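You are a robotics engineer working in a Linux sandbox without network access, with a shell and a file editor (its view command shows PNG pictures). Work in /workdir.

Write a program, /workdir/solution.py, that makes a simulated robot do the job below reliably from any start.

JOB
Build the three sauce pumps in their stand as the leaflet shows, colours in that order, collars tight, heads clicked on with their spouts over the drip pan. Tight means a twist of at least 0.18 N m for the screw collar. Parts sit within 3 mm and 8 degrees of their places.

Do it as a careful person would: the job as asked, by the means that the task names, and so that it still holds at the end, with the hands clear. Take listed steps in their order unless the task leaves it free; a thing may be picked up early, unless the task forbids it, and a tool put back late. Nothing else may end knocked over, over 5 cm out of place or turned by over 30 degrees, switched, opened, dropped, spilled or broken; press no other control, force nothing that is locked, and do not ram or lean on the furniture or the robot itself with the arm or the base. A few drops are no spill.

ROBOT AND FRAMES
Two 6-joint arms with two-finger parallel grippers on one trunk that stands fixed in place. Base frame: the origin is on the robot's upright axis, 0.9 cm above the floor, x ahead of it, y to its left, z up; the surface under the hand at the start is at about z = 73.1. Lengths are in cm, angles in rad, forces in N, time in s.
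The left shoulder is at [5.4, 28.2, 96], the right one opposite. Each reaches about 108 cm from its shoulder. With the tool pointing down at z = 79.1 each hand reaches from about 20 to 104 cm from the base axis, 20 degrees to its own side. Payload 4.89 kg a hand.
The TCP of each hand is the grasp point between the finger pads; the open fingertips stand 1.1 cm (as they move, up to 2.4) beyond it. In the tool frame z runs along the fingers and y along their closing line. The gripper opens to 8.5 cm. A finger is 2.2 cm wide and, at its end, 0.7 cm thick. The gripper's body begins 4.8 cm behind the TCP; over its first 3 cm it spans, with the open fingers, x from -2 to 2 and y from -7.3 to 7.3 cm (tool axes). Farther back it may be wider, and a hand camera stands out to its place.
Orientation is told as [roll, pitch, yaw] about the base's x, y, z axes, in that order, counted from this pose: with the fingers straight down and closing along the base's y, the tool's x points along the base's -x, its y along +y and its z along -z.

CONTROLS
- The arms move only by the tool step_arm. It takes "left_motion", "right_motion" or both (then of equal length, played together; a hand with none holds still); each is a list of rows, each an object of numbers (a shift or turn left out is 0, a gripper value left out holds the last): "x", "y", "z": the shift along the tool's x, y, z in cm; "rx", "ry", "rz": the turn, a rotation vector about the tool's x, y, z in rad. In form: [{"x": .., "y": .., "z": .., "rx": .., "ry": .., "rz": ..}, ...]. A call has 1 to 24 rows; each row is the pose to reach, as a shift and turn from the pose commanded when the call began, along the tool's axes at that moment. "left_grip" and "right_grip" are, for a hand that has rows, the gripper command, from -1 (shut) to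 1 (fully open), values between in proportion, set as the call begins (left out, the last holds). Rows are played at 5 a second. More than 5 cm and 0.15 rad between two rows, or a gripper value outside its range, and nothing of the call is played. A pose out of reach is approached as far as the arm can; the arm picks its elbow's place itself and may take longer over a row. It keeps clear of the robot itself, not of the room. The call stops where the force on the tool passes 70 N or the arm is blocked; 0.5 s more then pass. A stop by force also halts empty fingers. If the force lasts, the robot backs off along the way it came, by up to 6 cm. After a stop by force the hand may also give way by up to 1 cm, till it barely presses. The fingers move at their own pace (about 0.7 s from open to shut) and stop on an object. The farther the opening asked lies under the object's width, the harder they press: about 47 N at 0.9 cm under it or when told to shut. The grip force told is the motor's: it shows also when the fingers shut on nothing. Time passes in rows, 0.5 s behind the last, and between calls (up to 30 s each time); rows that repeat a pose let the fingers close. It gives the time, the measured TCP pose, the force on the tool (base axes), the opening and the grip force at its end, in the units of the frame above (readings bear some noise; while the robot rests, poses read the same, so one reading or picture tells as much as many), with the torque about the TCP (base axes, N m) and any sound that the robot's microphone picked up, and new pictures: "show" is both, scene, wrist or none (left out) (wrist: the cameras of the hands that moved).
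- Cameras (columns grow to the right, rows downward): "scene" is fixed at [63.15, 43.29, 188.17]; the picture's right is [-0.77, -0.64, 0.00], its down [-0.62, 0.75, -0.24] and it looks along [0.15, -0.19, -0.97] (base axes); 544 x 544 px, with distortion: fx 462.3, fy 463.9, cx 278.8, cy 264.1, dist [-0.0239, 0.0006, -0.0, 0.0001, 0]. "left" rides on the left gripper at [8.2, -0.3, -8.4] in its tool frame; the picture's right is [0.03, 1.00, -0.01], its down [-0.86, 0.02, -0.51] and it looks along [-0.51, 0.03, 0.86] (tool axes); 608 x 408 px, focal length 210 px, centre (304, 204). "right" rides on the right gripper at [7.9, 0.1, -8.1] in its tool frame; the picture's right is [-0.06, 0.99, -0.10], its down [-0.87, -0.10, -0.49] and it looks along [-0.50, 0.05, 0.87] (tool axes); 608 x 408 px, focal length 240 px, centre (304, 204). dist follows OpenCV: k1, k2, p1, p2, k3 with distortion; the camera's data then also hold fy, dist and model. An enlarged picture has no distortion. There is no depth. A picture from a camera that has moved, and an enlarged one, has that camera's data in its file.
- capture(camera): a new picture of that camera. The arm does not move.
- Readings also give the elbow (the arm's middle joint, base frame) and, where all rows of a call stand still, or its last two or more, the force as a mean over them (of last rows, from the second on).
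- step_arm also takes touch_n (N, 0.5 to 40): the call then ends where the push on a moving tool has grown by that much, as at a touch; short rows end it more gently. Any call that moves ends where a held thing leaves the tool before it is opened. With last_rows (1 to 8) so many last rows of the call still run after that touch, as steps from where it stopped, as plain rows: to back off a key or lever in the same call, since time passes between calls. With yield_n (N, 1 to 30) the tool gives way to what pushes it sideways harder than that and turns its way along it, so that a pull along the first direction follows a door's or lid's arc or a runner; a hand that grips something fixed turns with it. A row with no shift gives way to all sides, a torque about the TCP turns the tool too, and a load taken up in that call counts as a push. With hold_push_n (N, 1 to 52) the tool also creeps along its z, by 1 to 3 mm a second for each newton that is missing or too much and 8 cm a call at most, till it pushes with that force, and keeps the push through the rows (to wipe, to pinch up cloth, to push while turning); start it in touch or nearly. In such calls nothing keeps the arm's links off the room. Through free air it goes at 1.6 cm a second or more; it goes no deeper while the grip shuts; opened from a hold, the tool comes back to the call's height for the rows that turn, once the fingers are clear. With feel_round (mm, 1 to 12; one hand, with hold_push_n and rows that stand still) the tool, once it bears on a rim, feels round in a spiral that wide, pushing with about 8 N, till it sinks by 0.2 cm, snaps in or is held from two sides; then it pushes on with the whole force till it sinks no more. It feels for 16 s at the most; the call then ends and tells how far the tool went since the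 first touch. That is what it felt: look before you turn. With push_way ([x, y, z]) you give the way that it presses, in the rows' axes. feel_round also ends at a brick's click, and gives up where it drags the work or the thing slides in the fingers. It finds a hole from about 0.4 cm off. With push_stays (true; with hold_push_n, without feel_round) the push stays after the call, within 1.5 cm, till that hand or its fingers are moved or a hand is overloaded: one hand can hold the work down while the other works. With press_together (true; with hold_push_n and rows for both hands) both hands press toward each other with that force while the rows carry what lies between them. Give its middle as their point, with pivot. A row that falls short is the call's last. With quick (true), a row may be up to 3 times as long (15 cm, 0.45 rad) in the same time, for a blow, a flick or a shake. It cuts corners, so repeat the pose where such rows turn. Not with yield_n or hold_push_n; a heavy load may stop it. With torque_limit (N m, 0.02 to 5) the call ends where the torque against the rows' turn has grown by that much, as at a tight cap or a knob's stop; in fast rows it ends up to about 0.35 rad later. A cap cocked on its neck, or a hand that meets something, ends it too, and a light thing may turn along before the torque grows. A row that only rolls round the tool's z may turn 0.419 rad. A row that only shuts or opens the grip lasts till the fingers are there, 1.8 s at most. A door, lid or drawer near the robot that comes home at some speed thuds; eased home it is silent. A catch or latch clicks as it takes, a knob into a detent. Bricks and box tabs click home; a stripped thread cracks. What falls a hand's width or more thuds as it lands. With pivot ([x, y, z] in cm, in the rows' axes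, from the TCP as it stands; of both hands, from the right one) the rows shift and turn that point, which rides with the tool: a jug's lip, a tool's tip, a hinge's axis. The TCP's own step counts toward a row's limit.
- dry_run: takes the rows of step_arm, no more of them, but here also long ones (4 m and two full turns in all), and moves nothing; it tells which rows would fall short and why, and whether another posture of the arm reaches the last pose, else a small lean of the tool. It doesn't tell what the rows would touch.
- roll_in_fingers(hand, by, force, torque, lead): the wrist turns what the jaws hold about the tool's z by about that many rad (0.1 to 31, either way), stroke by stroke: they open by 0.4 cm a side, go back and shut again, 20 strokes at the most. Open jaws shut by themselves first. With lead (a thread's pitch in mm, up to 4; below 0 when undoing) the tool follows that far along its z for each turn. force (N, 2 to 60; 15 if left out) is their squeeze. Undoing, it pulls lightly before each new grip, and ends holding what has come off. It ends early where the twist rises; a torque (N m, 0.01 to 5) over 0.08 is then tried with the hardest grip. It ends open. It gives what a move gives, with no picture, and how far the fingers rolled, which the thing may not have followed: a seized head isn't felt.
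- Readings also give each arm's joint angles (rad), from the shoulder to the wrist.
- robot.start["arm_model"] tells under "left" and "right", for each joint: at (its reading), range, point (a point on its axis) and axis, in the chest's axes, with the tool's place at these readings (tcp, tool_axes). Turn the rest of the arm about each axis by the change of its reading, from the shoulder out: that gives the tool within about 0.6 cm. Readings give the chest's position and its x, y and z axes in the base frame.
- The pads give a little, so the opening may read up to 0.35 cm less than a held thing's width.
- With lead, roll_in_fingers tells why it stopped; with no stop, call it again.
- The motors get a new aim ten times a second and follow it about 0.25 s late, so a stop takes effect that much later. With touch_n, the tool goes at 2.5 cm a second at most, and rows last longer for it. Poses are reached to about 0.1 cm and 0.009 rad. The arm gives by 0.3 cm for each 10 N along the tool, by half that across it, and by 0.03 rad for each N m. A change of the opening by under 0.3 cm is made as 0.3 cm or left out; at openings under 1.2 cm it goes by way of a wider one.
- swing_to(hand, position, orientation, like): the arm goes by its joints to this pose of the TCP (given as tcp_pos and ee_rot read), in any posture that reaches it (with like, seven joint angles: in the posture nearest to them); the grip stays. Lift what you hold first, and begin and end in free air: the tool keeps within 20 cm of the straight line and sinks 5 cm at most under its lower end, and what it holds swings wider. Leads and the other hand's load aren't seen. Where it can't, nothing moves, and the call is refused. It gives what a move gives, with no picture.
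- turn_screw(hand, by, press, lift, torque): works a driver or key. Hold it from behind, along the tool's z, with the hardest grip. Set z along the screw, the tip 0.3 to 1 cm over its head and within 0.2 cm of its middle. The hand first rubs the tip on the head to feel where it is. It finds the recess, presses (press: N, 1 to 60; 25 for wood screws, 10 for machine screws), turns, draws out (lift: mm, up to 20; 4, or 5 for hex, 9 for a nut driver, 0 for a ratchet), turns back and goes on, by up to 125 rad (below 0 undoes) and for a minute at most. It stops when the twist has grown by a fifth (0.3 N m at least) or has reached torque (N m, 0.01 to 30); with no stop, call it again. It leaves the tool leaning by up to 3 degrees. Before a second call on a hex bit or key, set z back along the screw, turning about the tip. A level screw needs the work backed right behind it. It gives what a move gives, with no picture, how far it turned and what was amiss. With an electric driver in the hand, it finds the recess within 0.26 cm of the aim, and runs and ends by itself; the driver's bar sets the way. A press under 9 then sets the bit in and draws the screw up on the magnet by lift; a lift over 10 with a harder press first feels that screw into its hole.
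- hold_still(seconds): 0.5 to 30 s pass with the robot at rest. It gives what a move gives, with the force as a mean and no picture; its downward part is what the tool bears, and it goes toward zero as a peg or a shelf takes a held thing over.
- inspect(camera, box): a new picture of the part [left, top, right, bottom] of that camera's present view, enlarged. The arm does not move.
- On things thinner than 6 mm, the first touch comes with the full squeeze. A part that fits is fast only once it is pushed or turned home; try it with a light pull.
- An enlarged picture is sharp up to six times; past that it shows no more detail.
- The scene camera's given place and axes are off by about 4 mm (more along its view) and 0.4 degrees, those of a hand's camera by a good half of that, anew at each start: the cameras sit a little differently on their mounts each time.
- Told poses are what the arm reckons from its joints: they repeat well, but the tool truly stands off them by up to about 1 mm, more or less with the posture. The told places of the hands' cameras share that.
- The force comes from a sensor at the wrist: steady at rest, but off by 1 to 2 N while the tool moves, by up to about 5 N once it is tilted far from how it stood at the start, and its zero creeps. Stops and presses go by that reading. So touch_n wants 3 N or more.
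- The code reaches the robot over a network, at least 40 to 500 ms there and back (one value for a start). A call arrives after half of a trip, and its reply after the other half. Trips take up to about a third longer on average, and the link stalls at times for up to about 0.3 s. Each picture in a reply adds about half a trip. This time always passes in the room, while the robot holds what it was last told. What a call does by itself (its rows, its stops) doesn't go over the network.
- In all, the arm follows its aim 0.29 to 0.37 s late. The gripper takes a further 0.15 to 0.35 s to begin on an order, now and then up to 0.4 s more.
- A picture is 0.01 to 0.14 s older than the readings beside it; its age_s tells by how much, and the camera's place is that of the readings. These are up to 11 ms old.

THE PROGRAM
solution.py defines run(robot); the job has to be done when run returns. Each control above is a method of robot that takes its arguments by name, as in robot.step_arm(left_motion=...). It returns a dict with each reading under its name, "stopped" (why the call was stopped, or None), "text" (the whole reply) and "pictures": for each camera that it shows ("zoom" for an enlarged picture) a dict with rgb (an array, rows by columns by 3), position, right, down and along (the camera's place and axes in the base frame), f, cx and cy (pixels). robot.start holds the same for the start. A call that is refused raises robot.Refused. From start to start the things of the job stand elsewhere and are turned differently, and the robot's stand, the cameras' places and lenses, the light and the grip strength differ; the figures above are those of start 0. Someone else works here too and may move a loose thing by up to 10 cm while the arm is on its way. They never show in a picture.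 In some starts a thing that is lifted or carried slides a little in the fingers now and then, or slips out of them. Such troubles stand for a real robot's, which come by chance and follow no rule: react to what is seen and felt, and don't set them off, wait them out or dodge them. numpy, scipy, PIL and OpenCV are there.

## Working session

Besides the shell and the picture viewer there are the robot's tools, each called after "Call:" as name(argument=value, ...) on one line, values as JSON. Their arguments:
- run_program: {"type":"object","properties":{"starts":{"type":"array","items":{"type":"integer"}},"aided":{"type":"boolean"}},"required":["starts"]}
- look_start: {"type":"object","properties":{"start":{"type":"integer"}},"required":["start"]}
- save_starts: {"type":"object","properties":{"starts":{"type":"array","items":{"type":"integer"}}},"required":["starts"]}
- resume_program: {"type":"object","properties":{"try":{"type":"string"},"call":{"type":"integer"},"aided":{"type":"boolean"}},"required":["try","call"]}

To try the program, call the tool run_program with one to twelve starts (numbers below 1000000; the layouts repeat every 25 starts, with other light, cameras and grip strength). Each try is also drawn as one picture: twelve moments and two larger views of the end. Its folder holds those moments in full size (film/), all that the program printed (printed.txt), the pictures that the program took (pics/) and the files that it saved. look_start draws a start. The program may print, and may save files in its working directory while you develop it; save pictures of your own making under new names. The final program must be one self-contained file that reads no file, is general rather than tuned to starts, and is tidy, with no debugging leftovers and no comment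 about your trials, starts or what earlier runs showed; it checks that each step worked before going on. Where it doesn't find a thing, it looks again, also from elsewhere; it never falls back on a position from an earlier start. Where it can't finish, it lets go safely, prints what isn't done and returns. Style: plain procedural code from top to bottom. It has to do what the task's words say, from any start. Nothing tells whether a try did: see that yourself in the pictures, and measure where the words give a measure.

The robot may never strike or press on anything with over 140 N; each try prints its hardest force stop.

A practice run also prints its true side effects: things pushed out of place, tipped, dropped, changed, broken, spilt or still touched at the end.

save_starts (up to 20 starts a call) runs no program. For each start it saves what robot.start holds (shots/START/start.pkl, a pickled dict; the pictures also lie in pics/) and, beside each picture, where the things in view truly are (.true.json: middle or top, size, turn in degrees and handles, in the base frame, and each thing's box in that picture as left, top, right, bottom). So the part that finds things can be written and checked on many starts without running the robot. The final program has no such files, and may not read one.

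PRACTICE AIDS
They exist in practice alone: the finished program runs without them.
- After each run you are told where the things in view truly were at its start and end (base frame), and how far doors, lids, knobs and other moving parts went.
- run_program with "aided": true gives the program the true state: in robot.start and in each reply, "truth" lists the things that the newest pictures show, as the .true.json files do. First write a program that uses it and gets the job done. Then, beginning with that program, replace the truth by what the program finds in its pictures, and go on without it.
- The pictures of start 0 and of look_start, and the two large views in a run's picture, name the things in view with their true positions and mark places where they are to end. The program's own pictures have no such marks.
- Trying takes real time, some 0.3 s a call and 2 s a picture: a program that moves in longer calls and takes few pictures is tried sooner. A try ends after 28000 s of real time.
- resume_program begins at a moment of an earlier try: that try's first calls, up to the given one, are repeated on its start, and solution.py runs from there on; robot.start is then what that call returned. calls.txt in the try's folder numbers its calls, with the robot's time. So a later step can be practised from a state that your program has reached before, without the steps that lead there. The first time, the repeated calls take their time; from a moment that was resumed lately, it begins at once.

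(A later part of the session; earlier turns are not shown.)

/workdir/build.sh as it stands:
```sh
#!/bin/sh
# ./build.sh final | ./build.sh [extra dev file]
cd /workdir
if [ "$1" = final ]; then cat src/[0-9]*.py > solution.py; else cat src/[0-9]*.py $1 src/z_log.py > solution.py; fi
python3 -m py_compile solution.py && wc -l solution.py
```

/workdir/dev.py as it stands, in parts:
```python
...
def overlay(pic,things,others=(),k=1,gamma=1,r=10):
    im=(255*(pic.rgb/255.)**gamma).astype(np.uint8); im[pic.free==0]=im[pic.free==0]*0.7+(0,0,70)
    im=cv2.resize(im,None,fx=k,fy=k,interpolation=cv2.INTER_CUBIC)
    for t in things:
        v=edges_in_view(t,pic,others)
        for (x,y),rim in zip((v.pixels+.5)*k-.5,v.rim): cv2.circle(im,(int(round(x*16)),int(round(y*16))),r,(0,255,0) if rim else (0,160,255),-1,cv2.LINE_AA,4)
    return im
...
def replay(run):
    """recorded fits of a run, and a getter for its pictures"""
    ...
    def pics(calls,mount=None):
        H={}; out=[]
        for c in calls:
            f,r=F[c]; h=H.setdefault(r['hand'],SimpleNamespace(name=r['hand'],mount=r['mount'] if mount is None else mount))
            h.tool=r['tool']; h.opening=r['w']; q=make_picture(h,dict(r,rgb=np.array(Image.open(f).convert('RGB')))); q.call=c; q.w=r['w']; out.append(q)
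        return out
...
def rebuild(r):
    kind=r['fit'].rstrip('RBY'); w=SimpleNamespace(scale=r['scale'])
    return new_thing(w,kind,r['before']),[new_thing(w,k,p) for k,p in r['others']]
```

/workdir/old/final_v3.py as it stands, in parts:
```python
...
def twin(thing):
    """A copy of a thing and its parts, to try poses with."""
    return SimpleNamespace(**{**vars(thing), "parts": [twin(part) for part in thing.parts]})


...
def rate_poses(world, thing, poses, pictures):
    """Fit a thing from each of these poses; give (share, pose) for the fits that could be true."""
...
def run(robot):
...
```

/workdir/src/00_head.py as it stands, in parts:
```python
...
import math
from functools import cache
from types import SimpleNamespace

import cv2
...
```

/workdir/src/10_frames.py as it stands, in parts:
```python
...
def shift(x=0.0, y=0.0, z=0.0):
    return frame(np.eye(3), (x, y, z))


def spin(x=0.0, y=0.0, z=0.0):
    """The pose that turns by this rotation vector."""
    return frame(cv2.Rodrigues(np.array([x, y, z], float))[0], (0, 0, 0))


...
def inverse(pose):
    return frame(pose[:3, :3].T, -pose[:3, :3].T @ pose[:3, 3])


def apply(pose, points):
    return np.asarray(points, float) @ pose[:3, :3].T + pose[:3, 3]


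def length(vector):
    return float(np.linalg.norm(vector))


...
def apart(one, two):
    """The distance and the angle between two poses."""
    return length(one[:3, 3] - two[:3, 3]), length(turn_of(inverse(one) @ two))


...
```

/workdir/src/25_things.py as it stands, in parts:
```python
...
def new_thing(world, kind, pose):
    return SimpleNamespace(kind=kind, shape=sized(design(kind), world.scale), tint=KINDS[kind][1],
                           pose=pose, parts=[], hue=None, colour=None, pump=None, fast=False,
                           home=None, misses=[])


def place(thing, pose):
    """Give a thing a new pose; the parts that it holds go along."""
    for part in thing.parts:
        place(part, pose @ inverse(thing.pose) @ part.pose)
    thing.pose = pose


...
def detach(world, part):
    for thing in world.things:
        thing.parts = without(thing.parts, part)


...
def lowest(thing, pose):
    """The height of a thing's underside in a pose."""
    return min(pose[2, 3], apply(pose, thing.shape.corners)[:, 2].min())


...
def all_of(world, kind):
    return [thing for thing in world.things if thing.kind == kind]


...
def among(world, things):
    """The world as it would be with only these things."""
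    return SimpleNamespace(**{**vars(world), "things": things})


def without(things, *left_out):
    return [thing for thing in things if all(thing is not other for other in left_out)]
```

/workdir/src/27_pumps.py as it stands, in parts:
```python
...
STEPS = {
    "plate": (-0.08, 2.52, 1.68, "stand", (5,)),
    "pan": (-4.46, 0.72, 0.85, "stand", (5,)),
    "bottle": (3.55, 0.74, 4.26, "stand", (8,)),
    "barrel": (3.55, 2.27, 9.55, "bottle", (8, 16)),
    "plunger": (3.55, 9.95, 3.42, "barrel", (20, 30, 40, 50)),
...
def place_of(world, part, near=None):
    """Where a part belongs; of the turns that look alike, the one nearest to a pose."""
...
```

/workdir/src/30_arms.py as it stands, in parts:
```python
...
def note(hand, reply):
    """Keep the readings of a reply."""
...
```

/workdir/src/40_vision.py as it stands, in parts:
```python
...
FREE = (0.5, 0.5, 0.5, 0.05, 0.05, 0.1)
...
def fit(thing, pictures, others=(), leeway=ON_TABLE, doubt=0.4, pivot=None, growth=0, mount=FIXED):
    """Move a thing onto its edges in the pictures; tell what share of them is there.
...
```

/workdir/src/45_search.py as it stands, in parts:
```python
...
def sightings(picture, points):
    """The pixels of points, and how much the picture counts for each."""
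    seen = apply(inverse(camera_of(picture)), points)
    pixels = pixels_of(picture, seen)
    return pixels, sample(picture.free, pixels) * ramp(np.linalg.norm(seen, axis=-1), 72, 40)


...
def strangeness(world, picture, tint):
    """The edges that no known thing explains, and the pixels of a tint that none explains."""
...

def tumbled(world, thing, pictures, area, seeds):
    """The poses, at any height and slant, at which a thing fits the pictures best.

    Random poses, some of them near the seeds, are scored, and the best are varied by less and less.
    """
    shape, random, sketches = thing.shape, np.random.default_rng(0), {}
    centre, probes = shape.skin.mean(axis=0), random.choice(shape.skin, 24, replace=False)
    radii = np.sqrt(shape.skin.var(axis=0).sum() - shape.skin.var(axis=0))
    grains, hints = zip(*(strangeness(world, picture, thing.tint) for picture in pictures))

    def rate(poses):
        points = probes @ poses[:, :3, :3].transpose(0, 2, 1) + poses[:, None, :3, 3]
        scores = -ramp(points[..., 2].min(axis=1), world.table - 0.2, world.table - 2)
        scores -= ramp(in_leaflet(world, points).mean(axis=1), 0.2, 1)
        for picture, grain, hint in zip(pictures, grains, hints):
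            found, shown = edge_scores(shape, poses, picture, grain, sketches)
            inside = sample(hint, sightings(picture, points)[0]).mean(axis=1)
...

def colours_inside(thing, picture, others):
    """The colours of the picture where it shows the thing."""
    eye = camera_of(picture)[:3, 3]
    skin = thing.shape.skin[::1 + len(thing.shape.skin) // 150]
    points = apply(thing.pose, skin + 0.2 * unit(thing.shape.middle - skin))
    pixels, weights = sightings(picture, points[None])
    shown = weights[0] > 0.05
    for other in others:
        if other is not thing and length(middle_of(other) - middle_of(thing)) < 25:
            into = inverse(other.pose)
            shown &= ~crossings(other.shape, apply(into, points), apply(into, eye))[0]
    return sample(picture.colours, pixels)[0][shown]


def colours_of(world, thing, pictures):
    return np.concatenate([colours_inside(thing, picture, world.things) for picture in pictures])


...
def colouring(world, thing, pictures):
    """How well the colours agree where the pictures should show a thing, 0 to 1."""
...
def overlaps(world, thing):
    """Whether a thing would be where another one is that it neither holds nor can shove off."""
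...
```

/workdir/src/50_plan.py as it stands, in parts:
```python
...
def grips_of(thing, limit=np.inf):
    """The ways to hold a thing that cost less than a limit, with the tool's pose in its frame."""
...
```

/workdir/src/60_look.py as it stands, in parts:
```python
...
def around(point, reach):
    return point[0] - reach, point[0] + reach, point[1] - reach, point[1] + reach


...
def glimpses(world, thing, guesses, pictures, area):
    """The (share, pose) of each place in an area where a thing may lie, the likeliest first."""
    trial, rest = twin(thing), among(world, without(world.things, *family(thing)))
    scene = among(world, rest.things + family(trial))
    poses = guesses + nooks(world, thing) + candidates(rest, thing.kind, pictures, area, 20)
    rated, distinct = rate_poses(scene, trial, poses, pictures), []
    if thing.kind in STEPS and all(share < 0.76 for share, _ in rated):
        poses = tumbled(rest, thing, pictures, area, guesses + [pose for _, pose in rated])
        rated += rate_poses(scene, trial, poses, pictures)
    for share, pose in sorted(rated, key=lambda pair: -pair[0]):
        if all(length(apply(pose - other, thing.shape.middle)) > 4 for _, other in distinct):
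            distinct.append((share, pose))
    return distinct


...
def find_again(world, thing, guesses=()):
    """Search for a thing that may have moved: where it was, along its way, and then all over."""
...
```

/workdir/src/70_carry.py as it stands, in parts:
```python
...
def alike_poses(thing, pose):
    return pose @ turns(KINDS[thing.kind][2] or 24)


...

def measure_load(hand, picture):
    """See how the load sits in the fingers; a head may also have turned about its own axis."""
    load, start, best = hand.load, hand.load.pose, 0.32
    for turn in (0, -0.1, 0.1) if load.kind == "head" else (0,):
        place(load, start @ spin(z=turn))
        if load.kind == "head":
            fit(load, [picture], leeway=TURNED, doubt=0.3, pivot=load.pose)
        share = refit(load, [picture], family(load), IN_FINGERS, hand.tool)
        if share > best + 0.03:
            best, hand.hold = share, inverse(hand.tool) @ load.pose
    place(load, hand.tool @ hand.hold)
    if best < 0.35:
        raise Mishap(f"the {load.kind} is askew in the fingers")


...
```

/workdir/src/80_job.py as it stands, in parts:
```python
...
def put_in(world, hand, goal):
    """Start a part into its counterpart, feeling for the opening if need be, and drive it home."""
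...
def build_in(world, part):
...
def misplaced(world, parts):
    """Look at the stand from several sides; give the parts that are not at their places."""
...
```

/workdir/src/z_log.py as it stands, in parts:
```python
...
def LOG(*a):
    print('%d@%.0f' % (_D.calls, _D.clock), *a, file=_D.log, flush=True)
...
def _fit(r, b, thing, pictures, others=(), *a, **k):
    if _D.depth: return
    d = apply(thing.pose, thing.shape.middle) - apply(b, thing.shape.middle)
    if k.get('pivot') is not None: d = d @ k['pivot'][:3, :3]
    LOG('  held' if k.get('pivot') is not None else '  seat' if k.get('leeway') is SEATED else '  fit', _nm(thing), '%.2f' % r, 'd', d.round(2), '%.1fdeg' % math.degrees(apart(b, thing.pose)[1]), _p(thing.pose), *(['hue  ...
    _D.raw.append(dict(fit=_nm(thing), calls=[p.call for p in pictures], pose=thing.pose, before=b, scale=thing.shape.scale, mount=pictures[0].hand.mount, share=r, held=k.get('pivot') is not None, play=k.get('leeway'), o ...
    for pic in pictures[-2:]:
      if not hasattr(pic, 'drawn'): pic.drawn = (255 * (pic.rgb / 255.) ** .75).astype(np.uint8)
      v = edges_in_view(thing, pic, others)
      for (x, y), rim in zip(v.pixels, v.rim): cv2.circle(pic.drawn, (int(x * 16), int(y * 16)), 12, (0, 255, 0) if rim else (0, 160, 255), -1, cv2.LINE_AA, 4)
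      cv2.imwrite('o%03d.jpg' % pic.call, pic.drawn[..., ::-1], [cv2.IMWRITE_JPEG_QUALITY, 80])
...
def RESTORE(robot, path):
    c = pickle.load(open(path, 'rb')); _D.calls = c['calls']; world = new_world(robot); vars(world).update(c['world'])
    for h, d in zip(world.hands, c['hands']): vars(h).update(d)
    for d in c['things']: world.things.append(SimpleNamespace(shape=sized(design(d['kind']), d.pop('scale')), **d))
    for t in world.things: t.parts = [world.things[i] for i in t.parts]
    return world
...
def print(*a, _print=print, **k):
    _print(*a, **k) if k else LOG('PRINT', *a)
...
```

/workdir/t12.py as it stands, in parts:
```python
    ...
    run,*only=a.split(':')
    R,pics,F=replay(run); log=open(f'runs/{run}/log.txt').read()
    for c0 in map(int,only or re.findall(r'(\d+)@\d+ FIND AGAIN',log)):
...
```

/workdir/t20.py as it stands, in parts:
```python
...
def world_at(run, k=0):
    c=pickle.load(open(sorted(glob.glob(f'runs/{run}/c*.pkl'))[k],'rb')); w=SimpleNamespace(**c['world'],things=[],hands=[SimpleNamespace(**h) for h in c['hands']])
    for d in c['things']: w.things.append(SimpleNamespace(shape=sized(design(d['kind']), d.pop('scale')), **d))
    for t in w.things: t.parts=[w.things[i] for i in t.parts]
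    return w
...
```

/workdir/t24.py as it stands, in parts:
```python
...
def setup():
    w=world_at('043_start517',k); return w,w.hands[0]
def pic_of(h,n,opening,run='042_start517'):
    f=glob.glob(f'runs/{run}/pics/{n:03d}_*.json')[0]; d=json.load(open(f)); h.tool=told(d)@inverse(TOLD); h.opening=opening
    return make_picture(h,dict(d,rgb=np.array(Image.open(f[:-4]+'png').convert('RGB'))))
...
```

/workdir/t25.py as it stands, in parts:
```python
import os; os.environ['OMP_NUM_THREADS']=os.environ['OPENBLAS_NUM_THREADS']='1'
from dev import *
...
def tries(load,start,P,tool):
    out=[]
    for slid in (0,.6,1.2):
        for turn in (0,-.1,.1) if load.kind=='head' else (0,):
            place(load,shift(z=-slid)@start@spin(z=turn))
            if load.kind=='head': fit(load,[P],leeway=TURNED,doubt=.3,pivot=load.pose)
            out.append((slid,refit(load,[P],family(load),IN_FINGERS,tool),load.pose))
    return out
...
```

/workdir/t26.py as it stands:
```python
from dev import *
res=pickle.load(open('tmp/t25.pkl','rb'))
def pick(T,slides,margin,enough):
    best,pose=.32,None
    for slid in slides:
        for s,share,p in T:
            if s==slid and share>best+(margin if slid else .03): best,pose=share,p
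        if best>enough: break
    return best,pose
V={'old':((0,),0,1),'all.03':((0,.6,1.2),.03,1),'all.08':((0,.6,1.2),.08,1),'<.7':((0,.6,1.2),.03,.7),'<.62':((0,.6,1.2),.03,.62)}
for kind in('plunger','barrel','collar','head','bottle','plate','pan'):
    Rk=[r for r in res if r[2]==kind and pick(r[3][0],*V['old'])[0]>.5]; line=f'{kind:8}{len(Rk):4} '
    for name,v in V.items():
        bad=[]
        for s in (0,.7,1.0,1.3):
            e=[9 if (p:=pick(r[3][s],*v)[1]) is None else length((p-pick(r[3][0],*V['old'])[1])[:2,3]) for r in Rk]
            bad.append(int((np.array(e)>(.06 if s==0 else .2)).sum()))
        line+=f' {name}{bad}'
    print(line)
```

```bash
cd /workdir && cat >> t26.py <<'E'
for r in res:
    a,b=pick(r[3][0],*V['old']),pick(r[3][0],*V['all.03'])
    if a[0]!=b[0]: print(r[0],r[1],r[2],'%.2f -> %.2f'%(a[0],b[0]),None if a[1] is None else (b[1]-a[1])[:3,3].round(2))
print('left over at 1.0')
for r in res:
    a,b=pick(r[3][0],*V['all.03']),pick(r[3][1.0],*V['all.03'])
    if a[1] is not None and (b[1] is None or length((b[1]-a[1])[:2,3])>.2): print(r[0],r[1],r[2],'%.2f -> %.2f'%(a[0],b[0]),None if b[1] is None else (b[1]-a[1])[:3,3].round(2))
E
python3 t26.py | tail -n +8
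```

```text
025_start153 71 pan 0.76 -> 0.83 [-0.09  0.07 -0.63]
025_start153 193 pan 0.66 -> 0.71 [ 0.14  0.11 -0.89]
025_start154 309 plunger 0.75 -> 0.78 [ 0.05 -0.01 -0.13]
025_start155 374 plunger 0.60 -> 0.83 [ 0.28 -0.02 -0.74]
025_start155 379 plunger 0.70 -> 0.86 [ 0.1  -0.01 -0.28]
025_start156 146 pan 0.76 -> 0.82 [-0.01  0.04 -0.56]
025_start156 322 plunger 0.76 -> 0.80 [ 0.03  0.   -0.09]
025_start158 254 barrel 0.72 -> 0.77 [ 0.01 -0.03 -0.02]
025_start161 572 head 0.77 -> 0.80 [-0.01  0.01 -0.03]
025_start176 158 pan 0.73 -> 0.79 [ 0.02  0.01 -0.5 ]
025_start176 362 collar 0.79 -> 0.83 [ 0.06  0.01 -0.01]
025_start176 404 head 0.79 -> 0.82 [ 0.   -0.   -0.01]
026_start186 894 head 0.63 -> 0.66 [-0.01 -0.03 -0.  ]
026_start186 940 head 0.54 -> 0.58 [0.01 0.   0.03]
026_start187 239 barrel 0.70 -> 0.73 [ 0.03  0.02 -0.02]
031_start16 172 pan 0.82 -> 0.86 [ 0.01 -0.01 -0.48]
031_start16 439 head 0.80 -> 0.84 [ 0.   -0.    0.01]
035_start21 512 pan 0.62 -> 0.66 [ 0.09  0.57 -0.45]
035_start23 179 pan 0.68 -> 0.73 [ 0.05  0.11 -0.15]
035_start24 258 pan 0.78 -> 0.88 [-0.02 -0.05 -0.56]
035_start47 208 pan 0.68 -> 0.71 [ 0.06  0.16 -0.31]
035_start49 583 head 0.72 -> 0.75 [-0.04 -0.    0.02]
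043_start517 288 barrel 0.71 -> 0.75 [ 0.06  0.02 -0.03]
043_start517 303 barrel 0.73 -> 0.77 [ 0.04  0.01 -0.02]
left over at 1.0
025_start153 193 pan 0.71 -> 0.75 [-0.27  0.04  1.18]
025_start154 274 barrel 0.83 -> 0.80 [-0.22  0.04 -0.  ]
025_start176 421 head 0.62 -> 0.70 [-0.6  -0.15  0.27]
026_start183 163 pan 0.76 -> 0.78 [-0.21  0.07  0.32]
026_start183 372 plunger 0.70 -> 0.67 [-0.25  0.07  0.55]
026_start187 305 barrel 0.79 -> 0.79 [-0.17  0.12  0.01]
031_start14 176 pan 0.69 -> 0.78 [-0.23  0.22  0.37]
031_start16 172 pan 0.86 -> 0.84 [-0.03 -0.2   0.69]
035_start21 512 pan 0.66 -> 0.62 [-0.22 -0.43  0.65]
035_start21 609 barrel 0.58 -> 0.55 [-0.19 -0.8   0.8 ]
035_start23 179 pan 0.73 -> 0.68 [-0.26 -0.37  0.53]
035_start47 208 pan 0.71 -> 0.72 [-0.32 -0.31  0.63]
035_start49 392 barrel 0.76 -> 0.73 [-0.25  0.09  0.  ]
043_start517 159 pan 0.78 -> 0.73 [-0.16 -0.21  0.37]
043_start517 492 head 0.71 -> 0.70 [-0.2  -0.07  0.09]
```

```bash
cd /workdir && python3 - <<'E'
p='src/70_carry.py'; s=open(p).read()
old=s[s.index('def measure_load'):s.index('        if load.kind == "head":\n            fit(')]
new='''def measure_load(hand, picture):
    """See how the load sits in the fingers; a small part may have slid down, and a head turned."""
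    load, start, best = hand.load, hand.load.pose, 0.32
    sags = (0,) if load.kind in ("stand", "rack", "pan") else (0, 0.6, 1.2)
    for sag, turn in product(sags, (0, -0.1, 0.1) if load.kind == "head" else (0,)):
        place(load, shift(z=-sag) @ start @ spin(z=turn))
'''
open(p,'w').write(s.replace(old,new))
p='src/00_head.py'; s=open(p).read(); s=s.replace('from functools import cache\n','from functools import cache\nfrom itertools import product\n'); open(p,'w').write(s); print(s)
E
python3 t24.py | grep tool; sed -n '/^def rate_poses/,/^def glimpses/p' src/60_look.py; sed -n '/^def colouring/,/^def /p;/^def overlaps/,/^def /p' src/*.py
cat > t27.py <<'E'
from t24 import *
w,h=setup(); R=all_of(w,'rack')[0]; p=all_of(w,'plunger')[0]
far=[pic_of(h,n,8.5) for n in (355,357,360)]; near=[pic_of(h,n,8.5) for n in (423,425,428)]
p=min(R.parts,key=lambda t:(inverse(R.pose)@t.pose)[0,3]); detach(w,p); w.things=without(w.things,p)
g=glimpses(w,R,[],far,around(np.array([81,43]),8)); print([(round(s,2),q[:3,3].round(1)) for s,q in g][:2]); place(R,g[0][1]); w.things.append(p)
place(p,R.pose@shift(-5.5*w.scale,0,.48))
for name,P,A in (('far',far,22),('near',near,4)):
    g=glimpses(w,p,[p.pose],P,around(np.array([76.6,42.4]),A)); print(name,[(round(s,2),apply(q,(0,0,3.6)).round(1).tolist(),q[:3,2].round(2).tolist()) for s,q in g][:3])
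pickle.dump((R.pose,g),open('tmp/t27.pkl','wb'))
place(p,g[0][1]); cv2.imwrite('tmp/o2.png',np.hstack([cv2.resize(overlay(P,[p,R],w.things,r=16,gamma=.6)[...,::-1],(456,306),interpolation=cv2.INTER_AREA) for P in near]))
E
python3 t27.py; python3 -c "
import cv2,numpy as np
a=cv2.imread('tmp/o.png');b=cv2.imread('tmp/o2.png');a=cv2.resize(a,(820,306),interpolation=cv2.INTER_AREA);cv2.imwrite('tmp/o.png',np.vstack([np.pad(a,((0,0),(0,1368-820),(0,0))),b]))"
```

```text
"""Build three sauce pumps in their stand, as the leaflet shows.

The hand cameras survey the table, and every thing is found by fitting the edges of its
shape to the pictures. The stand is set where both arms reach it. Each part is then looked
at again, picked up, measured in the fingers, put in under force control and checked.
Lengths are in cm, angles in rad, forces in N. A pose is a 4 x 4 matrix.
"""

import math
from functools import cache
from itertools import product
from types import SimpleNamespace

import cv2
import numpy as np
from scipy.spatial import ConvexHull, cKDTree
from scipy.spatial.transform import Rotation


class Mishap(RuntimeError):
    """Something went amiss that another attempt may put right."""

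333 tool [87.56 29.86 98.51] tip in tool [-0.19 -0.01  8.89] barrel 0.78 [87.55 29.81 77.09]
335 tool [87.56 29.78 98.53] tip in tool [ 0.01 -0.02  8.87] barrel 0.79 [87.58 29.77 77.09]
340 tool [87.42 29.76 98.27] tip in tool [ 0.16 -0.02  8.86] barrel 0.77 [87.53 29.78 77.1 ]
345 tool [87.37 29.81 98.31] tip in tool [0.35 0.01 8.84] barrel 0.77 [87.51 29.77 77.1 ]
def rate_poses(world, thing, poses, pictures):
    """Fit a thing from each of these poses; give (share, pose) for the fits that could be true."""
    rated, leeway = [], FREE if thing.kind in STEPS else ON_TABLE
    for pose in poses:
        if thing.kind == "pan" and pose[2, 2] < 0:
            pose = pose @ shift(*2 * thing.shape.middle) @ DOWN
        place(thing, pose)
        share = match(world, thing, pictures, leeway=leeway, doubt=0.3)
        sunk = lowest(thing, thing.pose) < world.table - 0.3 - 0.03 * thing.shape.size
        rivals = [other for other in world.things if share < 0.68 or other.tint == thing.tint]
        if share > 0.3 and not sunk and not overlaps(among(world, rivals), thing):
            rated.append((share, thing.pose))
    return rated


def turn_name_up(world, plate, pictures):
    """Make the pose of a plate agree with its lettering, which runs along its upper edge."""
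    band = np.mgrid[-2:2.01:0.1, 0:1, 2.7:3.61:0.1].reshape(3, -1).T * world.scale
    poses = [plate.pose, plate.pose @ shift(z=4.2 * world.scale) @ spin(y=math.pi)]
    flicker = np.zeros(2)
    for picture in pictures:
        facing = abs(unit(camera_of(picture)[:3, 3] - middle_of(plate)) @ plate.pose[:3, 1])
        pixels, weights = sightings(picture, np.array([apply(pose, band) for pose in poses]))
        slopes = np.linalg.norm([sample(slope, pixels) for slope in picture.slopes], axis=(0, 3))
        flicker += facing * np.median(slopes * weights, axis=1)
    place(plate, poses[flicker.argmax()])


def glimpses(world, thing, guesses, pictures, area):
def colouring(world, thing, pictures):
    """How well the colours agree where the pictures should show a thing, 0 to 1."""
    if thing.kind == "plunger" and thing.pose[2, 2] < 0.95:
        return colouring(among(world, without(world.things, thing)),
                         new_thing(world, "seal", thing.pose), pictures)
    colours = colours_of(world, thing, pictures)
    if thing.hue is not None and not abs(hue_of(colours) - thing.hue) < 0.22:
        return 0.0
    return float(ramp(tinted(colours, thing.tint).sum() / (len(colours) + 50), 0.0, 0.45))


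def match(world, thing, pictures, **freedom):
def overlaps(world, thing):
    """Whether a thing would be where another one is that it neither holds nor can shove off."""
    for other in without(world.things, *family(thing)):
        near = length(middle_of(other) - middle_of(thing)) < thing.shape.size + other.shape.size
        nested = (other.pump is not None and other.kind != thing.kind and thing.pose[2, 2] > 0.98
                  and length(other.pose[:2, 3] - thing.pose[:2, 3]) < 0.8)
        shoved = thing.kind in ("pan", "bottle") and other.kind in ("barrel", "collar", "head")
        if near and not nested and not shoved and ((depths_in(thing, other) > -0.15).mean() > 0.4
                                                   or depths_in(other, thing).max() > 0.6):
            return True
    return in_leaflet(world, apply(thing.pose, thing.shape.skin)).mean() > 0.3


def search(world, kind, pictures, count, area):
[(0.7, array([81.8, 38.8, 74.9])), (0.52, array([81.9, 50.4, 74.9]))]
far []
near []Traceback (most recent call last):
  File "/workdir/t27.py", line 10, in <module>
    place(p,g[0][1]); cv2.imwrite('tmp/o2.png',np.hstack([cv2.resize(overlay(P,[p,R],w.things,r=16,gamma=.6)[...,::-1],(456,306),interpolation=cv2.INTER_AREA) for P in near]))
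            ~^^^
IndexError: list index out of range
[ WARN:0@0.018] global loadsave.cpp:275 findDecoder imread_('tmp/o2.png'): can't open/read file: check file path/integrity
Traceback (most recent call last):
  File "<string>", line 3, in <module>
    a=cv2.imread('tmp/o.png');b=cv2.imread('tmp/o2.png');a=cv2.resize(a,(820,306),interpolation=cv2.INTER_AREA);cv2.imwrite('tmp/o.png',np.vstack([np.pad(a,((0,0),(0,1368-820),(0,0))),b]))
                                                                                                                                        ~~~~~~~~~^^^^^^^^^^^^^^^^^^^^^^^^^^^^^^^^^^^^^^^^^^
ValueError: all the input arrays must have same number of dimensions, but the array at index 0 has 3 dimension(s) and the array at index 1 has 2 dimension(s)
```

View /workdir/tmp/o.png

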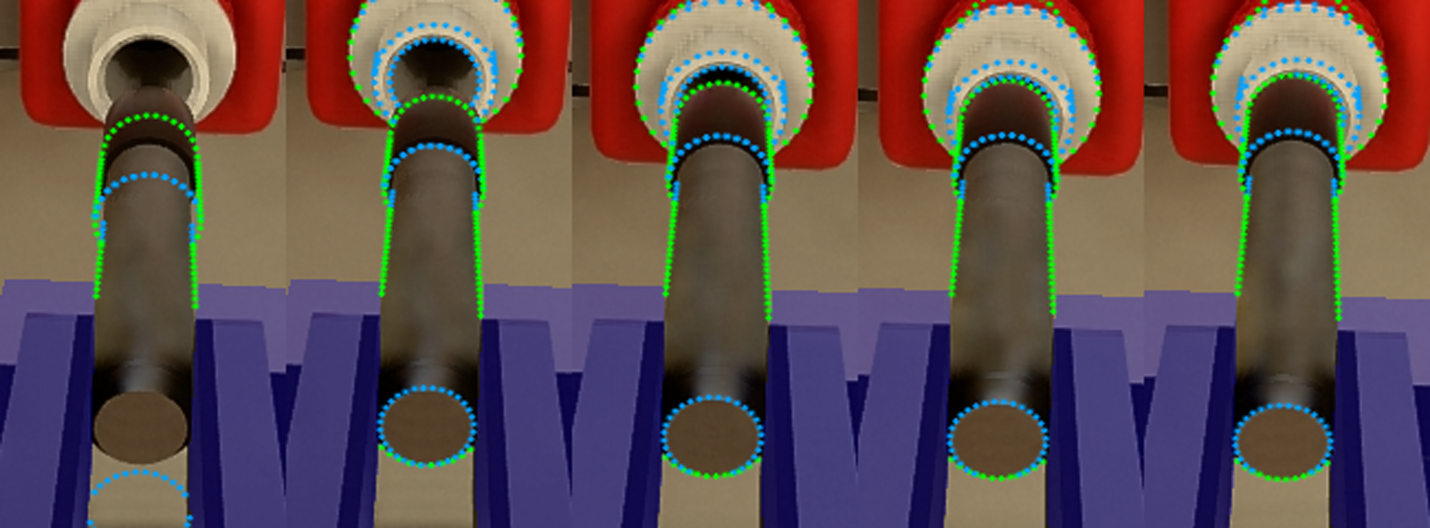

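```bash
cd /workdir
cat > t27.py <<'E'
from t24 import *
w,h=setup(); R=all_of(w,'rack')[0]
far=[pic_of(h,n,8.5) for n in (355,357,360)]; near=[pic_of(h,n,8.5) for n in (423,425,428)]
p=min(R.parts,key=lambda t:(inverse(R.pose)@t.pose)[0,3]); detach(w,p); w.things=without(w.things,p)
g=glimpses(w,R,[],far,around(np.array([81,43]),8)); place(R,g[0][1]); pickle.dump(R.pose,open('tmp/rack517.pkl','wb')); w.things.append(p); best=(0,)
for yaw in (-25,-10,5):
  for el in (25,35):
    place(p,shift(76.6,42.4,77.5)@spin(z=math.radians(yaw))@spin(x=-math.radians(90+el))@shift(z=-3.6))
    s=fit(p,near+far,w.things,leeway=FREE,doubt=.3)
    if s>best[0]: best=(s,p.pose)
true=best[1]; print(best[0],true[:3,2:].T.round(2))
if __name__=='__main__':
  for name,P in (('far',far),('near',near)):
    place(p,true); s=fit(p,P,w.things,leeway=FREE,doubt=.3); S=new_thing(w,'seal',p.pose); c=colours_of(among(w,without(w.things,p)),S,P)
    print(name,'fit %.2f col %.2f'%(s,colouring(w,p,P)),'overl',overlaps(w,p),'low %.2f'%(lowest(p,p.pose)-w.table),np.median(c,0).round(2),len(c))
    T=tumbled(among(w,without(w.things,p)),p,P,around(np.array([76.6,42.4]),22 if name=='far' else 4),[]); d=[round(length(apply(q-true,p.shape.middle))+5*length(q[:3,2]-true[:3,2]),1) for q in T]; print(d)
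  cv2.imwrite('tmp/o.png',np.hstack([cv2.resize(overlay(P,[p,R],w.things,r=16,gamma=.6)[...,::-1],(456,306),interpolation=cv2.INTER_AREA) for P in near]))
E
python3 t27.py
```

```text
0.617855029309913 [[-0.01  0.87 -0.49]
 [76.65 39.28 79.4 ]]
far fit 0.52 col 1.00 overl False low 0.47 [0.16 0.12 0.07] 366
[15.6, 16.5, 14.9, 17.0, 15.9, 15.2, 15.0, 14.8, 14.6, 17.6, 16.4, 15.4, 15.7, 15.7, 16.8, 17.6, 14.6, 16.6, 17.5, 14.9]
near fit 0.64 col 1.00 overl False low 0.50 [0.12 0.06 0.02] 366
[16.5, 16.0, 16.2, 17.4, 16.7, 16.6, 15.3, 13.8, 13.5, 16.2, 14.0, 17.2, 17.3, 15.3, 15.0, 16.6, 16.6, 16.8, 16.9, 13.6]
```

View /workdir/tmp/o.png

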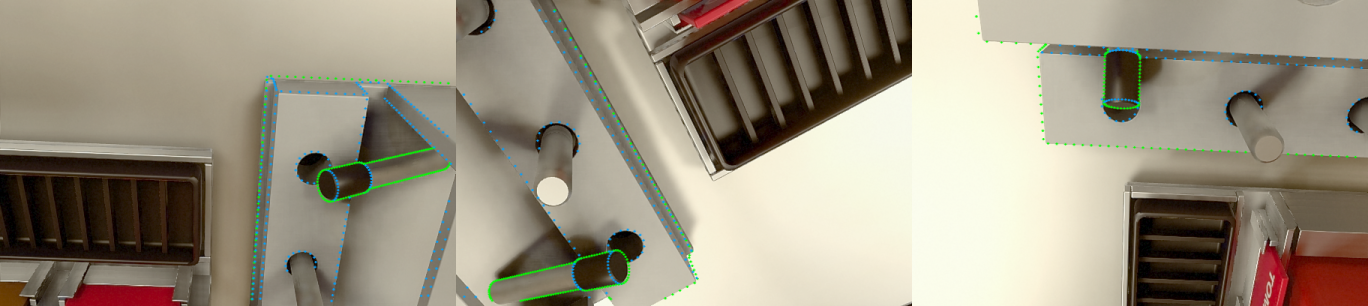

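```bash
cd /workdir && sed -n '/^def hint_of/,/^def /p' src/45_search.py; cat > t28.py <<'E'
import os; os.environ['OMP_NUM_THREADS']=os.environ['OPENBLAS_NUM_THREADS']='1'
from t20 import *
import re, multiprocessing as mp
src=open('old/final_v3.py').read(); src=src[src.index('def tumbled'):src.index('def colours_inside')]
new=src.replace("    centre, probes = shape.skin.mean(axis=0), random.choice(shape.skin, 24, replace=False)","    clue = new_thing(world, 'seal', None)\n    centre, probes = clue.shape.skin.mean(axis=0), random.choice(clue.shape.skin, 24, replace=False)").replace('thing.tint','clue.tint')
exec(src.replace('def tumbled','def t_old'),vars(dev)); exec(new.replace('def tumbled','def t_new'),vars(dev))
def score(w,p,P,area,true):
    out=[]
    for f in (dev.t_old,dev.t_new):
        T=f(w,p,P,area,[]); t=twin(p); r=rate_poses(among(w,w.things+[t]),t,T,P)
        ok=[s for s,q in r if length(apply(q-true,p.shape.middle))<1 and q[:3,2]@true[:3,2]>.95]
        out.append('%.2f/%.2f'%(max(ok,default=0),max([s for s,q in r],default=0)))
    return out
def job(run):
    L=open(f'runs/{run}/log.txt').read(); found=[int(c) for c in re.findall(r'(\d+)@\d+ found again plunger',L)]
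    if not found or not glob.glob(f'runs/{run}/c*.pkl'): return
    starts=[int(c) for c in re.findall(r'(\d+)@\d+ FIND AGAIN plunger',L)]
    try: R,pics,F=replay(run)
    except Exception: return
    for end in found:
        s=max(c for c in starts if c<end); G=[r for r in R if r['fit']=='plunger' and len(r['calls'])==3 and s<r['calls'][-1]<=end]
        if len(G)<2 or G[-1]['pose'][2,2]>.95: continue
        true=G[-1]['pose']; w=world_at(run,-1); p,w.things=rebuild(G[-1])
        for r in G[-2::-1]:
            try: P=pics(r['calls'])
            except KeyError: break
            if min(float(sightings(q,apply(true,p.shape.skin[::20])[None])[1].mean()) for q in P)>.3:
                print(run[:3],run[9:],end,'h%.1f t%.0f'%(apply(true,p.shape.middle)[2]-w.table,math.degrees(math.acos(true[2,2]))),*score(w,p,P,around(true[:2,3]+(4,-3),22),true),flush=True); break
if __name__=='__main__':
    with mp.Pool(2) as pool: pool.map(job,[f.split('/')[1] for f in sorted(glob.glob('runs/0[234]*/raw.pkl'))],1)
    import t27
    for P,a in ((t27.far,22),(t27.near,4)): print('517',score(among(t27.w,without(t27.w.things,t27.p)),t27.p,P,around(np.array([76.6,42.4]),a),t27.true))
E
timeout 570 python3 t28.py
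```

```text
def hint_of(world, picture, grain, tint):
    """For each pixel: is it of this tint and near an edge, and does it stand out of the table?"""
    per_cm = picture.f / (camera_of(picture)[2, 3] - world.table)
    narrow, wide = (2 * round(radius * per_cm) + 1 for radius in (0.4, 2.0))
    spot, ground = (cv2.medianBlur(picture.rgb, size) + np.float32(20) for size in (narrow, wide))
    fitting = (cv2.blur(tinted(picture.colours, tint), (3, 3)) * grain[..., 3]
               * ramp(cv2.dilate(grain[..., 0], np.ones((wide, wide))), 0.3, 0.6))
    standing_out = ramp(np.abs(spot / ground - 1).max(axis=2), 0.03, 0.2)
    return np.dstack([fitting, fitting * standing_out, grain[..., 3]])


def sketch(shape, azimuth, elevation, count=40):
020 102 686 h0.7 t92 0.53/0.53 0.00/0.00
020 103 378 h0.5 t91 0.67/0.67 0.68/0.68
020 105 501 h0.6 t91 0.72/0.72 0.70/0.70
020 103 434 h0.6 t91 0.59/0.59 0.60/0.60
020 106 491 h0.6 t91 0.57/0.57 0.41/0.47
020 109 672 h0.6 t91 0.49/0.49 0.49/0.49
020 110 536 h0.6 t91 0.56/0.56 0.54/0.54
026 177 381 h0.6 t92 0.64/0.64 0.53/0.53
026 186 515 h0.7 t91 0.46/0.46 0.57/0.57
020 110 594 h0.6 t92 0.57/0.57 0.57/0.57
035 24 454 h0.6 t92 0.55/0.55 0.63/0.63
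0.617855029309913 [[-0.01  0.87 -0.49]
 [76.65 39.28 79.4 ]]
517 ['0.00/0.00', '0.51/0.51']
517 ['0.00/0.00', '0.65/0.65']
```

```bash
cd /workdir && python3 - <<'E'
def sub(p,a,b):
    s=open(p).read(); assert s.count(a)==1,(p,a); open(p,'w').write(s.replace(a,b))
p='src/45_search.py'
sub(p,'def tumbled(world, thing, pictures, area, seeds):','def tumbled(world, thing, clue, pictures, area, seeds):')
sub(p,'''    Random poses, some of them near the seeds, are scored, and the best are varied by less and less.
''','''    Random poses, some of them near the seeds, are scored, and the best are varied by less and less.
    clue is the thing itself or a piece of it, whose tint tells where to try.
''')
sub(p,'''    centre, probes = shape.skin.mean(axis=0), random.choice(shape.skin, 24, replace=False)''','''    centre, probes = clue.shape.skin.mean(axis=0), random.choice(clue.shape.skin, 24, replace=False)''')
sub(p,'strangeness(world, picture, thing.tint) for picture in pictures))','strangeness(world, picture, clue.tint) for picture in pictures))')
sub('src/60_look.py','''    if thing.kind in STEPS and all(share < 0.76 for share, _ in rated):
        poses = tumbled(rest, thing, pictures, area, guesses + [pose for _, pose in rated])
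        rated += rate_poses(scene, trial, poses, pictures)
''','''    for clue in [thing] + [new_thing(world, "seal", thing.pose)] * (thing.kind == "plunger"):
        if thing.kind in STEPS and all(share < 0.76 for share, _ in rated):
            seeds = guesses + [pose for _, pose in rated]
            poses = tumbled(rest, thing, clue, pictures, area, seeds)
            rated += rate_poses(scene, trial, poses, pictures)
''')
E
grep -n "tumbled(" src/[0-9]*.py; sed -n '284,309p' runs/042_start517/calls.txt | tr '\n' ';'
cat > src/x6.py <<'E'

def run(robot):
    world = RESTORE(robot, '/workdir/runs/043_start517/c314.pkl')
    for h in world.hands: note(h, robot.start); h.aim = h.tool
    R = all_of(world, 'rack')[0]; place(R, pickle.load(open('/workdir/tmp/rack517.pkl', 'rb')))
    p = min(R.parts, key=lambda t: (inverse(R.pose) @ t.pose)[0, 3]); detach(world, p); p.pump = 0; h = world.hands[0]
    if h.opening < 1.5:
        h.load, h.origin, h.width, h.hold = p, p.pose, h.opening, inverse(grips_of(p)[9].pose); place(p, h.tool @ h.hold)
        put_in(world, h, min(alike_poses(p, place_of(world, p)), key=lambda g: apart(g, p.pose)[1]))
    else:
        find_again(world, p); build_in(world, p)
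    LOG('wrong', len(misplaced(world, [p])))
E
./build.sh src/x6.py
```

```text
src/45_search.py:141:def tumbled(world, thing, clue, pictures, area, seeds):
src/60_look.py:304:            poses = tumbled(rest, thing, clue, pictures, area, seeds)
284 855.2 s step_arm;285 857.1 s step_arm;286 861.0 s step_arm;287 861.2 s inspect;288 863.1 s step_arm;289 863.3 s inspect;290 865.7 s step_arm;291 868.1 s step_arm;292 869.6 s step_arm;293 871.3 s step_arm;294 871.5 s inspect;295 873.7 s step_arm;296 876.1 s step_arm;297 877.6 s step_arm;298 879.3 s step_arm;299 879.5 s inspect;300 881.6 s step_arm;301 884.0 s step_arm;302 885.5 s step_arm;303 889.6 s step_arm;304 890.9 s step_arm;305 893.3 s step_arm;306 895.1 s step_arm;307 899.4 s step_arm;308 899.5 s inspect;309 904.4 s step_arm;2330 solution.py
```

Call:
resume_program(try="042_start517", call=286)

```text
start 517: the program ran to its end; ended at 897 s after 18 calls; force stops 0; side effects: none; picture: runs/044_start517/film.png
truly, at the start (base frame, cm): pump stand middle [89.7, 26.4, 77.3], turned -179.0 degrees; pump bottle middle [75.3, 65.9, 80.2], turned -128.0 degrees; pump barrel middle [105.8, 40.8, 75.8], turned 24.0 degrees; pump plunger middle [90.3, 51.2, 78.9], turned 176.0 degrees; name plate middle [87.6, -22.5, 77.4], turned -99.0 degrees; pump bottle middle [76.9, 46.4, 80.2], turned 53.0 degrees; pump barrel middle [70.6, 37.3, 75.8], turned -31.0 degrees; pump plunger middle [91.0, 45.9, 78.9], turned -171.0 degrees; name plate middle [84.2, -21.9, 77.4], turned -99.0 degrees; pump bottle middle [81.4, 57.8, 80.2], turned -3.0 degrees; pump barrel middle [109.3, 50.9, 75.8], turned 90.0 degrees; pump plunger middle [91.8, 40.6, 78.9], turned 2.0 degrees; name plate middle [80.9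, -21.4, 77.4], turned -99.0 degrees; drip pan middle [68.3, 14.8, 75.8], turned -98.0 degrees; screw collar middle [99.4, 2.8, 76.3], turned 138.0 degrees; pump head middle [82.4, 3.3, 76.1], turned -124.0 degrees
truly, at the end (base frame, cm): pump stand middle [84.0, 22.0, 77.3], turned -90.0 degrees; pump bottle middle [87.5, 29.8, 81.0], turned -180.0 degrees; pump barrel middle [87.4, 22.1, 82.4], turned -104.0 degrees; pump plunger middle [87.6, 29.7, 88.1], turned 169.0 degrees; name plate middle [83.9, 29.8, 79.4], turned -90.0 degrees; pump bottle middle [87.5, 22.0, 81.0], turned 0.0 degrees; pump barrel middle [87.6, 29.8, 82.4], turned 19.0 degrees; pump plunger middle [81.9, 38.9, 78.9], turned -89.0 degrees; name plate middle [83.9, 22.0, 79.4], turned -90.0 degrees; pump bottle middle [87.4, 14.3, 81.0], turned 0.0 degrees; pump barrel middle [87.3, 14.4, 82.4], turned 57.0 degrees; pump plunger middle [87.2, 38.9, 78.9], turned 84.0 degrees; name plate middle [83.9, 14.3, 79.4], turned -90.0 degrees; drip pan middle [79.7, 22.0, 76.6], turned -90.0 degrees; screw collar middle [99.4, 2.8, 76.3], turned 138.0 degrees; pump head middle [82.4, 3.3, 76.1], turned -124.0 degrees
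```

Call:
resume_program(try="042_start517", call=307)

```text
start 517: the program ran to its end; ended at 1126 s after 68 calls; force stops 1, the hardest at 86 N; side effects: none; picture: runs/045_start517/film.png
truly, at the start (base frame, cm): pump stand middle [89.7, 26.4, 77.3], turned -179.0 degrees; pump bottle middle [75.3, 65.9, 80.2], turned -128.0 degrees; pump barrel middle [105.8, 40.8, 75.8], turned 24.0 degrees; pump plunger middle [90.3, 51.2, 78.9], turned 176.0 degrees; name plate middle [87.6, -22.5, 77.4], turned -99.0 degrees; pump bottle middle [76.9, 46.4, 80.2], turned 53.0 degrees; pump barrel middle [70.6, 37.3, 75.8], turned -31.0 degrees; pump plunger middle [91.0, 45.9, 78.9], turned -171.0 degrees; name plate middle [84.2, -21.9, 77.4], turned -99.0 degrees; pump bottle middle [81.4, 57.8, 80.2], turned -3.0 degrees; pump barrel middle [109.3, 50.9, 75.8], turned 90.0 degrees; pump plunger middle [91.8, 40.6, 78.9], turned 2.0 degrees; name plate middle [80.9, -21.4, 77.4], turned -99.0 degrees; drip pan middle [68.3, 14.8, 75.8], turned -98.0 degrees; screw collar middle [99.4, 2.8, 76.3], turned 138.0 degrees; pump head middle [82.4, 3.3, 76.1], turned -124.0 degrees
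truly, at the end (base frame, cm): pump stand middle [84.0, 22.0, 77.3], turned -90.0 degrees; pump bottle middle [87.5, 29.7, 81.0], turned 180.0 degrees; pump barrel middle [87.4, 22.0, 82.4], turned -104.0 degrees; pump plunger middle [87.5, 29.7, 88.0], turned 151.0 degrees; name plate middle [83.9, 29.8, 79.4], turned -90.0 degrees; pump bottle middle [87.5, 22.0, 81.0], turned 0.0 degrees; pump barrel middle [87.5, 29.7, 82.4], turned 18.0 degrees; pump plunger middle [81.5, 39.6, 78.9], turned -98.0 degrees; name plate middle [83.9, 22.0, 79.4], turned -90.0 degrees; pump bottle middle [87.4, 14.3, 81.0], turned 0.0 degrees; pump barrel middle [87.3, 14.4, 82.4], turned 57.0 degrees; pump plunger middle [86.7, 39.9, 78.9], turned 84.0 degrees; name plate middle [83.9, 14.3, 79.4], turned -90.0 degrees; drip pan middle [79.7, 22.0, 76.6], turned -90.0 degrees; screw collar middle [99.4, 2.8, 76.3], turned 138.0 degrees; pump head middle [82.4, 3.3, 76.1], turned -124.0 degrees
```

```bash
cd /workdir && ./build.sh final && for r in 044 045; do echo == $r; cut -c1-200 runs/${r}_start517/log.txt | head -45; done
```

```text
2225 solution.py
== 044
319@867   held plunger 0.46 d [ 0.05 -0.01  0.07] 0.3deg [87.43 29.66 90.73] t0 y1
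319@867   held plunger 0.75 d [-0.02 -0.01  0.51] 2.1deg [87.69 29.67 89.69] t2 y1
319@867   held plunger 0.78 d [-0.02 -0.01 -0.  ] 0.2deg [87.53 29.67 89.6 ] t0 y1
319@867   fit barrel 0.81 d [0.06 0.05 0.  ] 0.0deg [87.57 29.75 77.09] t0 y-2
321@870   held plunger 0.80 d [ 0.07 -0.   -0.01] 1.4deg [87.43 29.75 90.78] t1 y1
321@870   held plunger 0.35 d [-0.15 -0.   -0.07] 1.7deg [87.9  29.75 90.23] t2 y1
321@870   held plunger 0.54 d [-0.11 -0.    0.04] 2.2deg [87.89 29.74 89.52] t3 y1
321@870   fit barrel 0.84 d [-0.02  0.01  0.01] 0.0deg [87.55 29.76 77.09] t0 y-2
322@874   lowered plunger 3.12
323@877   pushed 14  2.44 F11 clicks 0
324@879   pushed 20  0.82 F10 clicks 0
325@882   pushed 20  0.04 F20 clicks 0
326@884   pushed 20  0.04 F20 clicks 0
332@897   seat plunger 0.70 d [ 0.16 -0.03 -0.  ] 0.0deg [87.71 29.73 84.5 ] t0 y1
332@897 wrong 0
332@897 cpu 4
== 045
316@0 FIND AGAIN plunger
323@916   glimpses ['0.54', '0.32']
323@916   fit plunger 0.54 d [0. 0. 0.] 0.0deg [76.22 39.31 79.36] t121 y164
329@945   glimpses ['0.61']
329@945   fit plunger 0.61 d [0. 0. 0.] 0.0deg [76.18 39.33 79.3 ] t119 y163
329@945 found again plunger [76.18 39.33 79.3 ] t119 y178
329@945 PLAN plunger 8s [76.18 39.33 79.3 ] t119 y178 left w1.2 take [76.89 46.04 77.87] t120 y-81 leave [85.42 29.9  91.07] t120 y175 
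331@972   fit plunger 0.67 d [0.02 0.06 0.  ] 0.3deg [76.22 39.39 79.3 ] t119 y178
334@981   grasped w 1.17/1.16
339@993   held plunger 0.40 d [ 0.44 -0.04 -0.26] 4.2deg [86.78 29.6  90.54] t4 y73
339@993   held plunger 0.34 d [-0.11 -0.04 -0.04] 1.1deg [87.6  29.53 90.29] t1 y73
339@993   held plunger 0.37 d [-0.09 -0.06 -0.26] 1.6deg [87.38 29.49 89.79] t2 y73
339@993   fit barrel 0.65 d [-0.   -0.03 -0.  ] 0.0deg [87.51 29.67 77.08] t0 y-2
341@995   held plunger 0.25 d [-0.03  0.01  0.  ] 0.4deg [87.51 29.76 90.82] t1 y72
341@995   held plunger 0.36 d [ 0.12 -0.01  0.02] 1.0deg [87.37 29.71 90.08] t1 y73
341@995   held plunger 0.33 d [ 0.13 -0.03  0.05] 0.7deg [87.43 29.67 89.45] t1 y73
341@995   fit barrel 0.67 d [ 0.03 -0.01 -0.  ] 0.0deg [87.54 29.67 77.08] t0 y-2
343@997   held plunger 0.20 d [ 0.04 -0.01 -0.01] 0.3deg [87.57 29.6  90.77] t0 y73
343@997   held plunger 0.31 d [-0.13 -0.01  0.03] 1.0deg [87.77 29.57 90.31] t1 y73
343@997   held plunger 0.26 d [-0.14 -0.02  0.03] 1.1deg [87.78 29.54 89.71] t1 y73
343@997 PRINT the plunger is askew in the fingers; trying again
343@997    state [85.76 29.78 98.14] t115 y171 F [ 1.6  1.6 -1. ] M [-0.11, 0.01, -0.27] w 1.11 
344@1004    ~ {} [77.01, 46.83, 87.05] F [-3.5, -3.4, 7.0] M [0.12, -0.27, 0.29] w 1.17 stops so far: 1, the hardest at 86 N | stopped in row 24 (left hand): the force on the tool passed its limit at 
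344@1004 PRINT the left arm was stopped: stopped in row 24 (left hand): the force on the tool passed its limit at 86 N (the readings are from after the stop); the commanded pose is now the measured on
345@1006    ~ {} [77.04, 46.76, 87.13] F [-4.0, -2.1, 3.6] M [0.15, -0.27, 0.32] w 2.19 stops so far: 1, the hardest at 86 N
346@1008    ~ {} [78.27, 51.62, 90.28] F [-3.0, -2.5, 1.0] M [0.23, -0.27, 0.3] w 2.19 stops so far: 1, the hardest at 86 N
346@1008 FIND AGAIN plunger
347@1012    ~ {} [76.51, 33.04, 98.07] F [0.9, 1.2, -1.7] M [-0.04, 0.13, 0.03] w 8.52 stops so far: 1, the hardest at 86 N
349@1018    ~ {} [76.51, 52.99, 98.05] F [-0.9, -2.1, 0.1] M [0.25, -0.13, 0.06] w 8.52 stops so far: 1, the hardest at 86 N
350@1020    ~ {} [76.59, 54.0, 98.08] F [-1.5, -1.6, 0.0] M [0.2, -0.19, 0.08] w 8.52 stops so far: 1, the hardest at 86 N
352@1025    ~ {} [77.58, 46.09, 100.51] F [-0.9, -0.6, -0.5] M [0.07, -0.12, 0.03] w 8.52 stops so far: 1, the hardest at 86 N
353@1025   glimpses ['0.54', '0.38']
353@1025   fit plunger 0.54 d [0. 0. 0.] 0.0deg [75.39 39.4  85.24] t90 y166
354@1040    ~ {} [75.57, 43.91, 100.26] F [-0.2, -0.5, -0.2] M [0.1, -0.03, -0.01] w 8.52 stops so far: 1, the hardest at 86 N
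356@1045    ~ {} [76.89, 43.08, 100.23] F [-0.2, -0.4, -0.7] M [0.06, -0.02, -0.01] w 8.52 stops so far: 1, the hardest at 86 N
358@1051    ~ {} [76.93, 44.18, 100.21] F [-0.6, -1.1, -0.7] M [0.16, -0.07, -0.01] w 8.52 stops so far: 1, the hardest at 86 N
359@1054    ~ {} [76.9, 44.56, 100.24] F [0.0, -0.6, -0.4] M [0.08, -0.01, -0.01] w 8.52 stops so far: 1, the hardest at 86 N
360@1054   glimpses ['0.76', '0.31']
360@1054   fit plunger 0.76 d [0. 0. 0.] 0.0deg [75.45 39.38 85.32] t90 y170
360@1054 found again plunger [75.45 39.38 85.32] t90 y170
360@1054 PLAN plunger 2s [75.45 39.38 85.32] t90 y170 left w1.2 take [76.47 46.39 87.21] t135 y-105 leave [85.63 29.68 91.58] t135 y180 
361@1075    ~ {} [76.79, 49.98, 99.37] F [-2.4, -1.9, 1.0] M [0.25, -0.28, 0.22] w 8.52 stops so far: 1, the hardest at 86 N
362@1077    ~ {} [76.8, 50.61, 91.37] F [-2.7, -2.4, 1.1] M [0.3, -0.29, 0.28] w 8.52 stops so far: 1, the hardest at 86 N
363@1077   fit plunger 0.82 d [0.04 0.14 0.  ] 0.2deg [75.5  39.52 85.32] t90 y170
364@1080    ~ {} [76.8, 50.62, 91.37] F [-2.7, -2.1, 1.4] M [0.31, -0.29, 0.28] w 2.19 stops so far: 1, the hardest at 86 N
```

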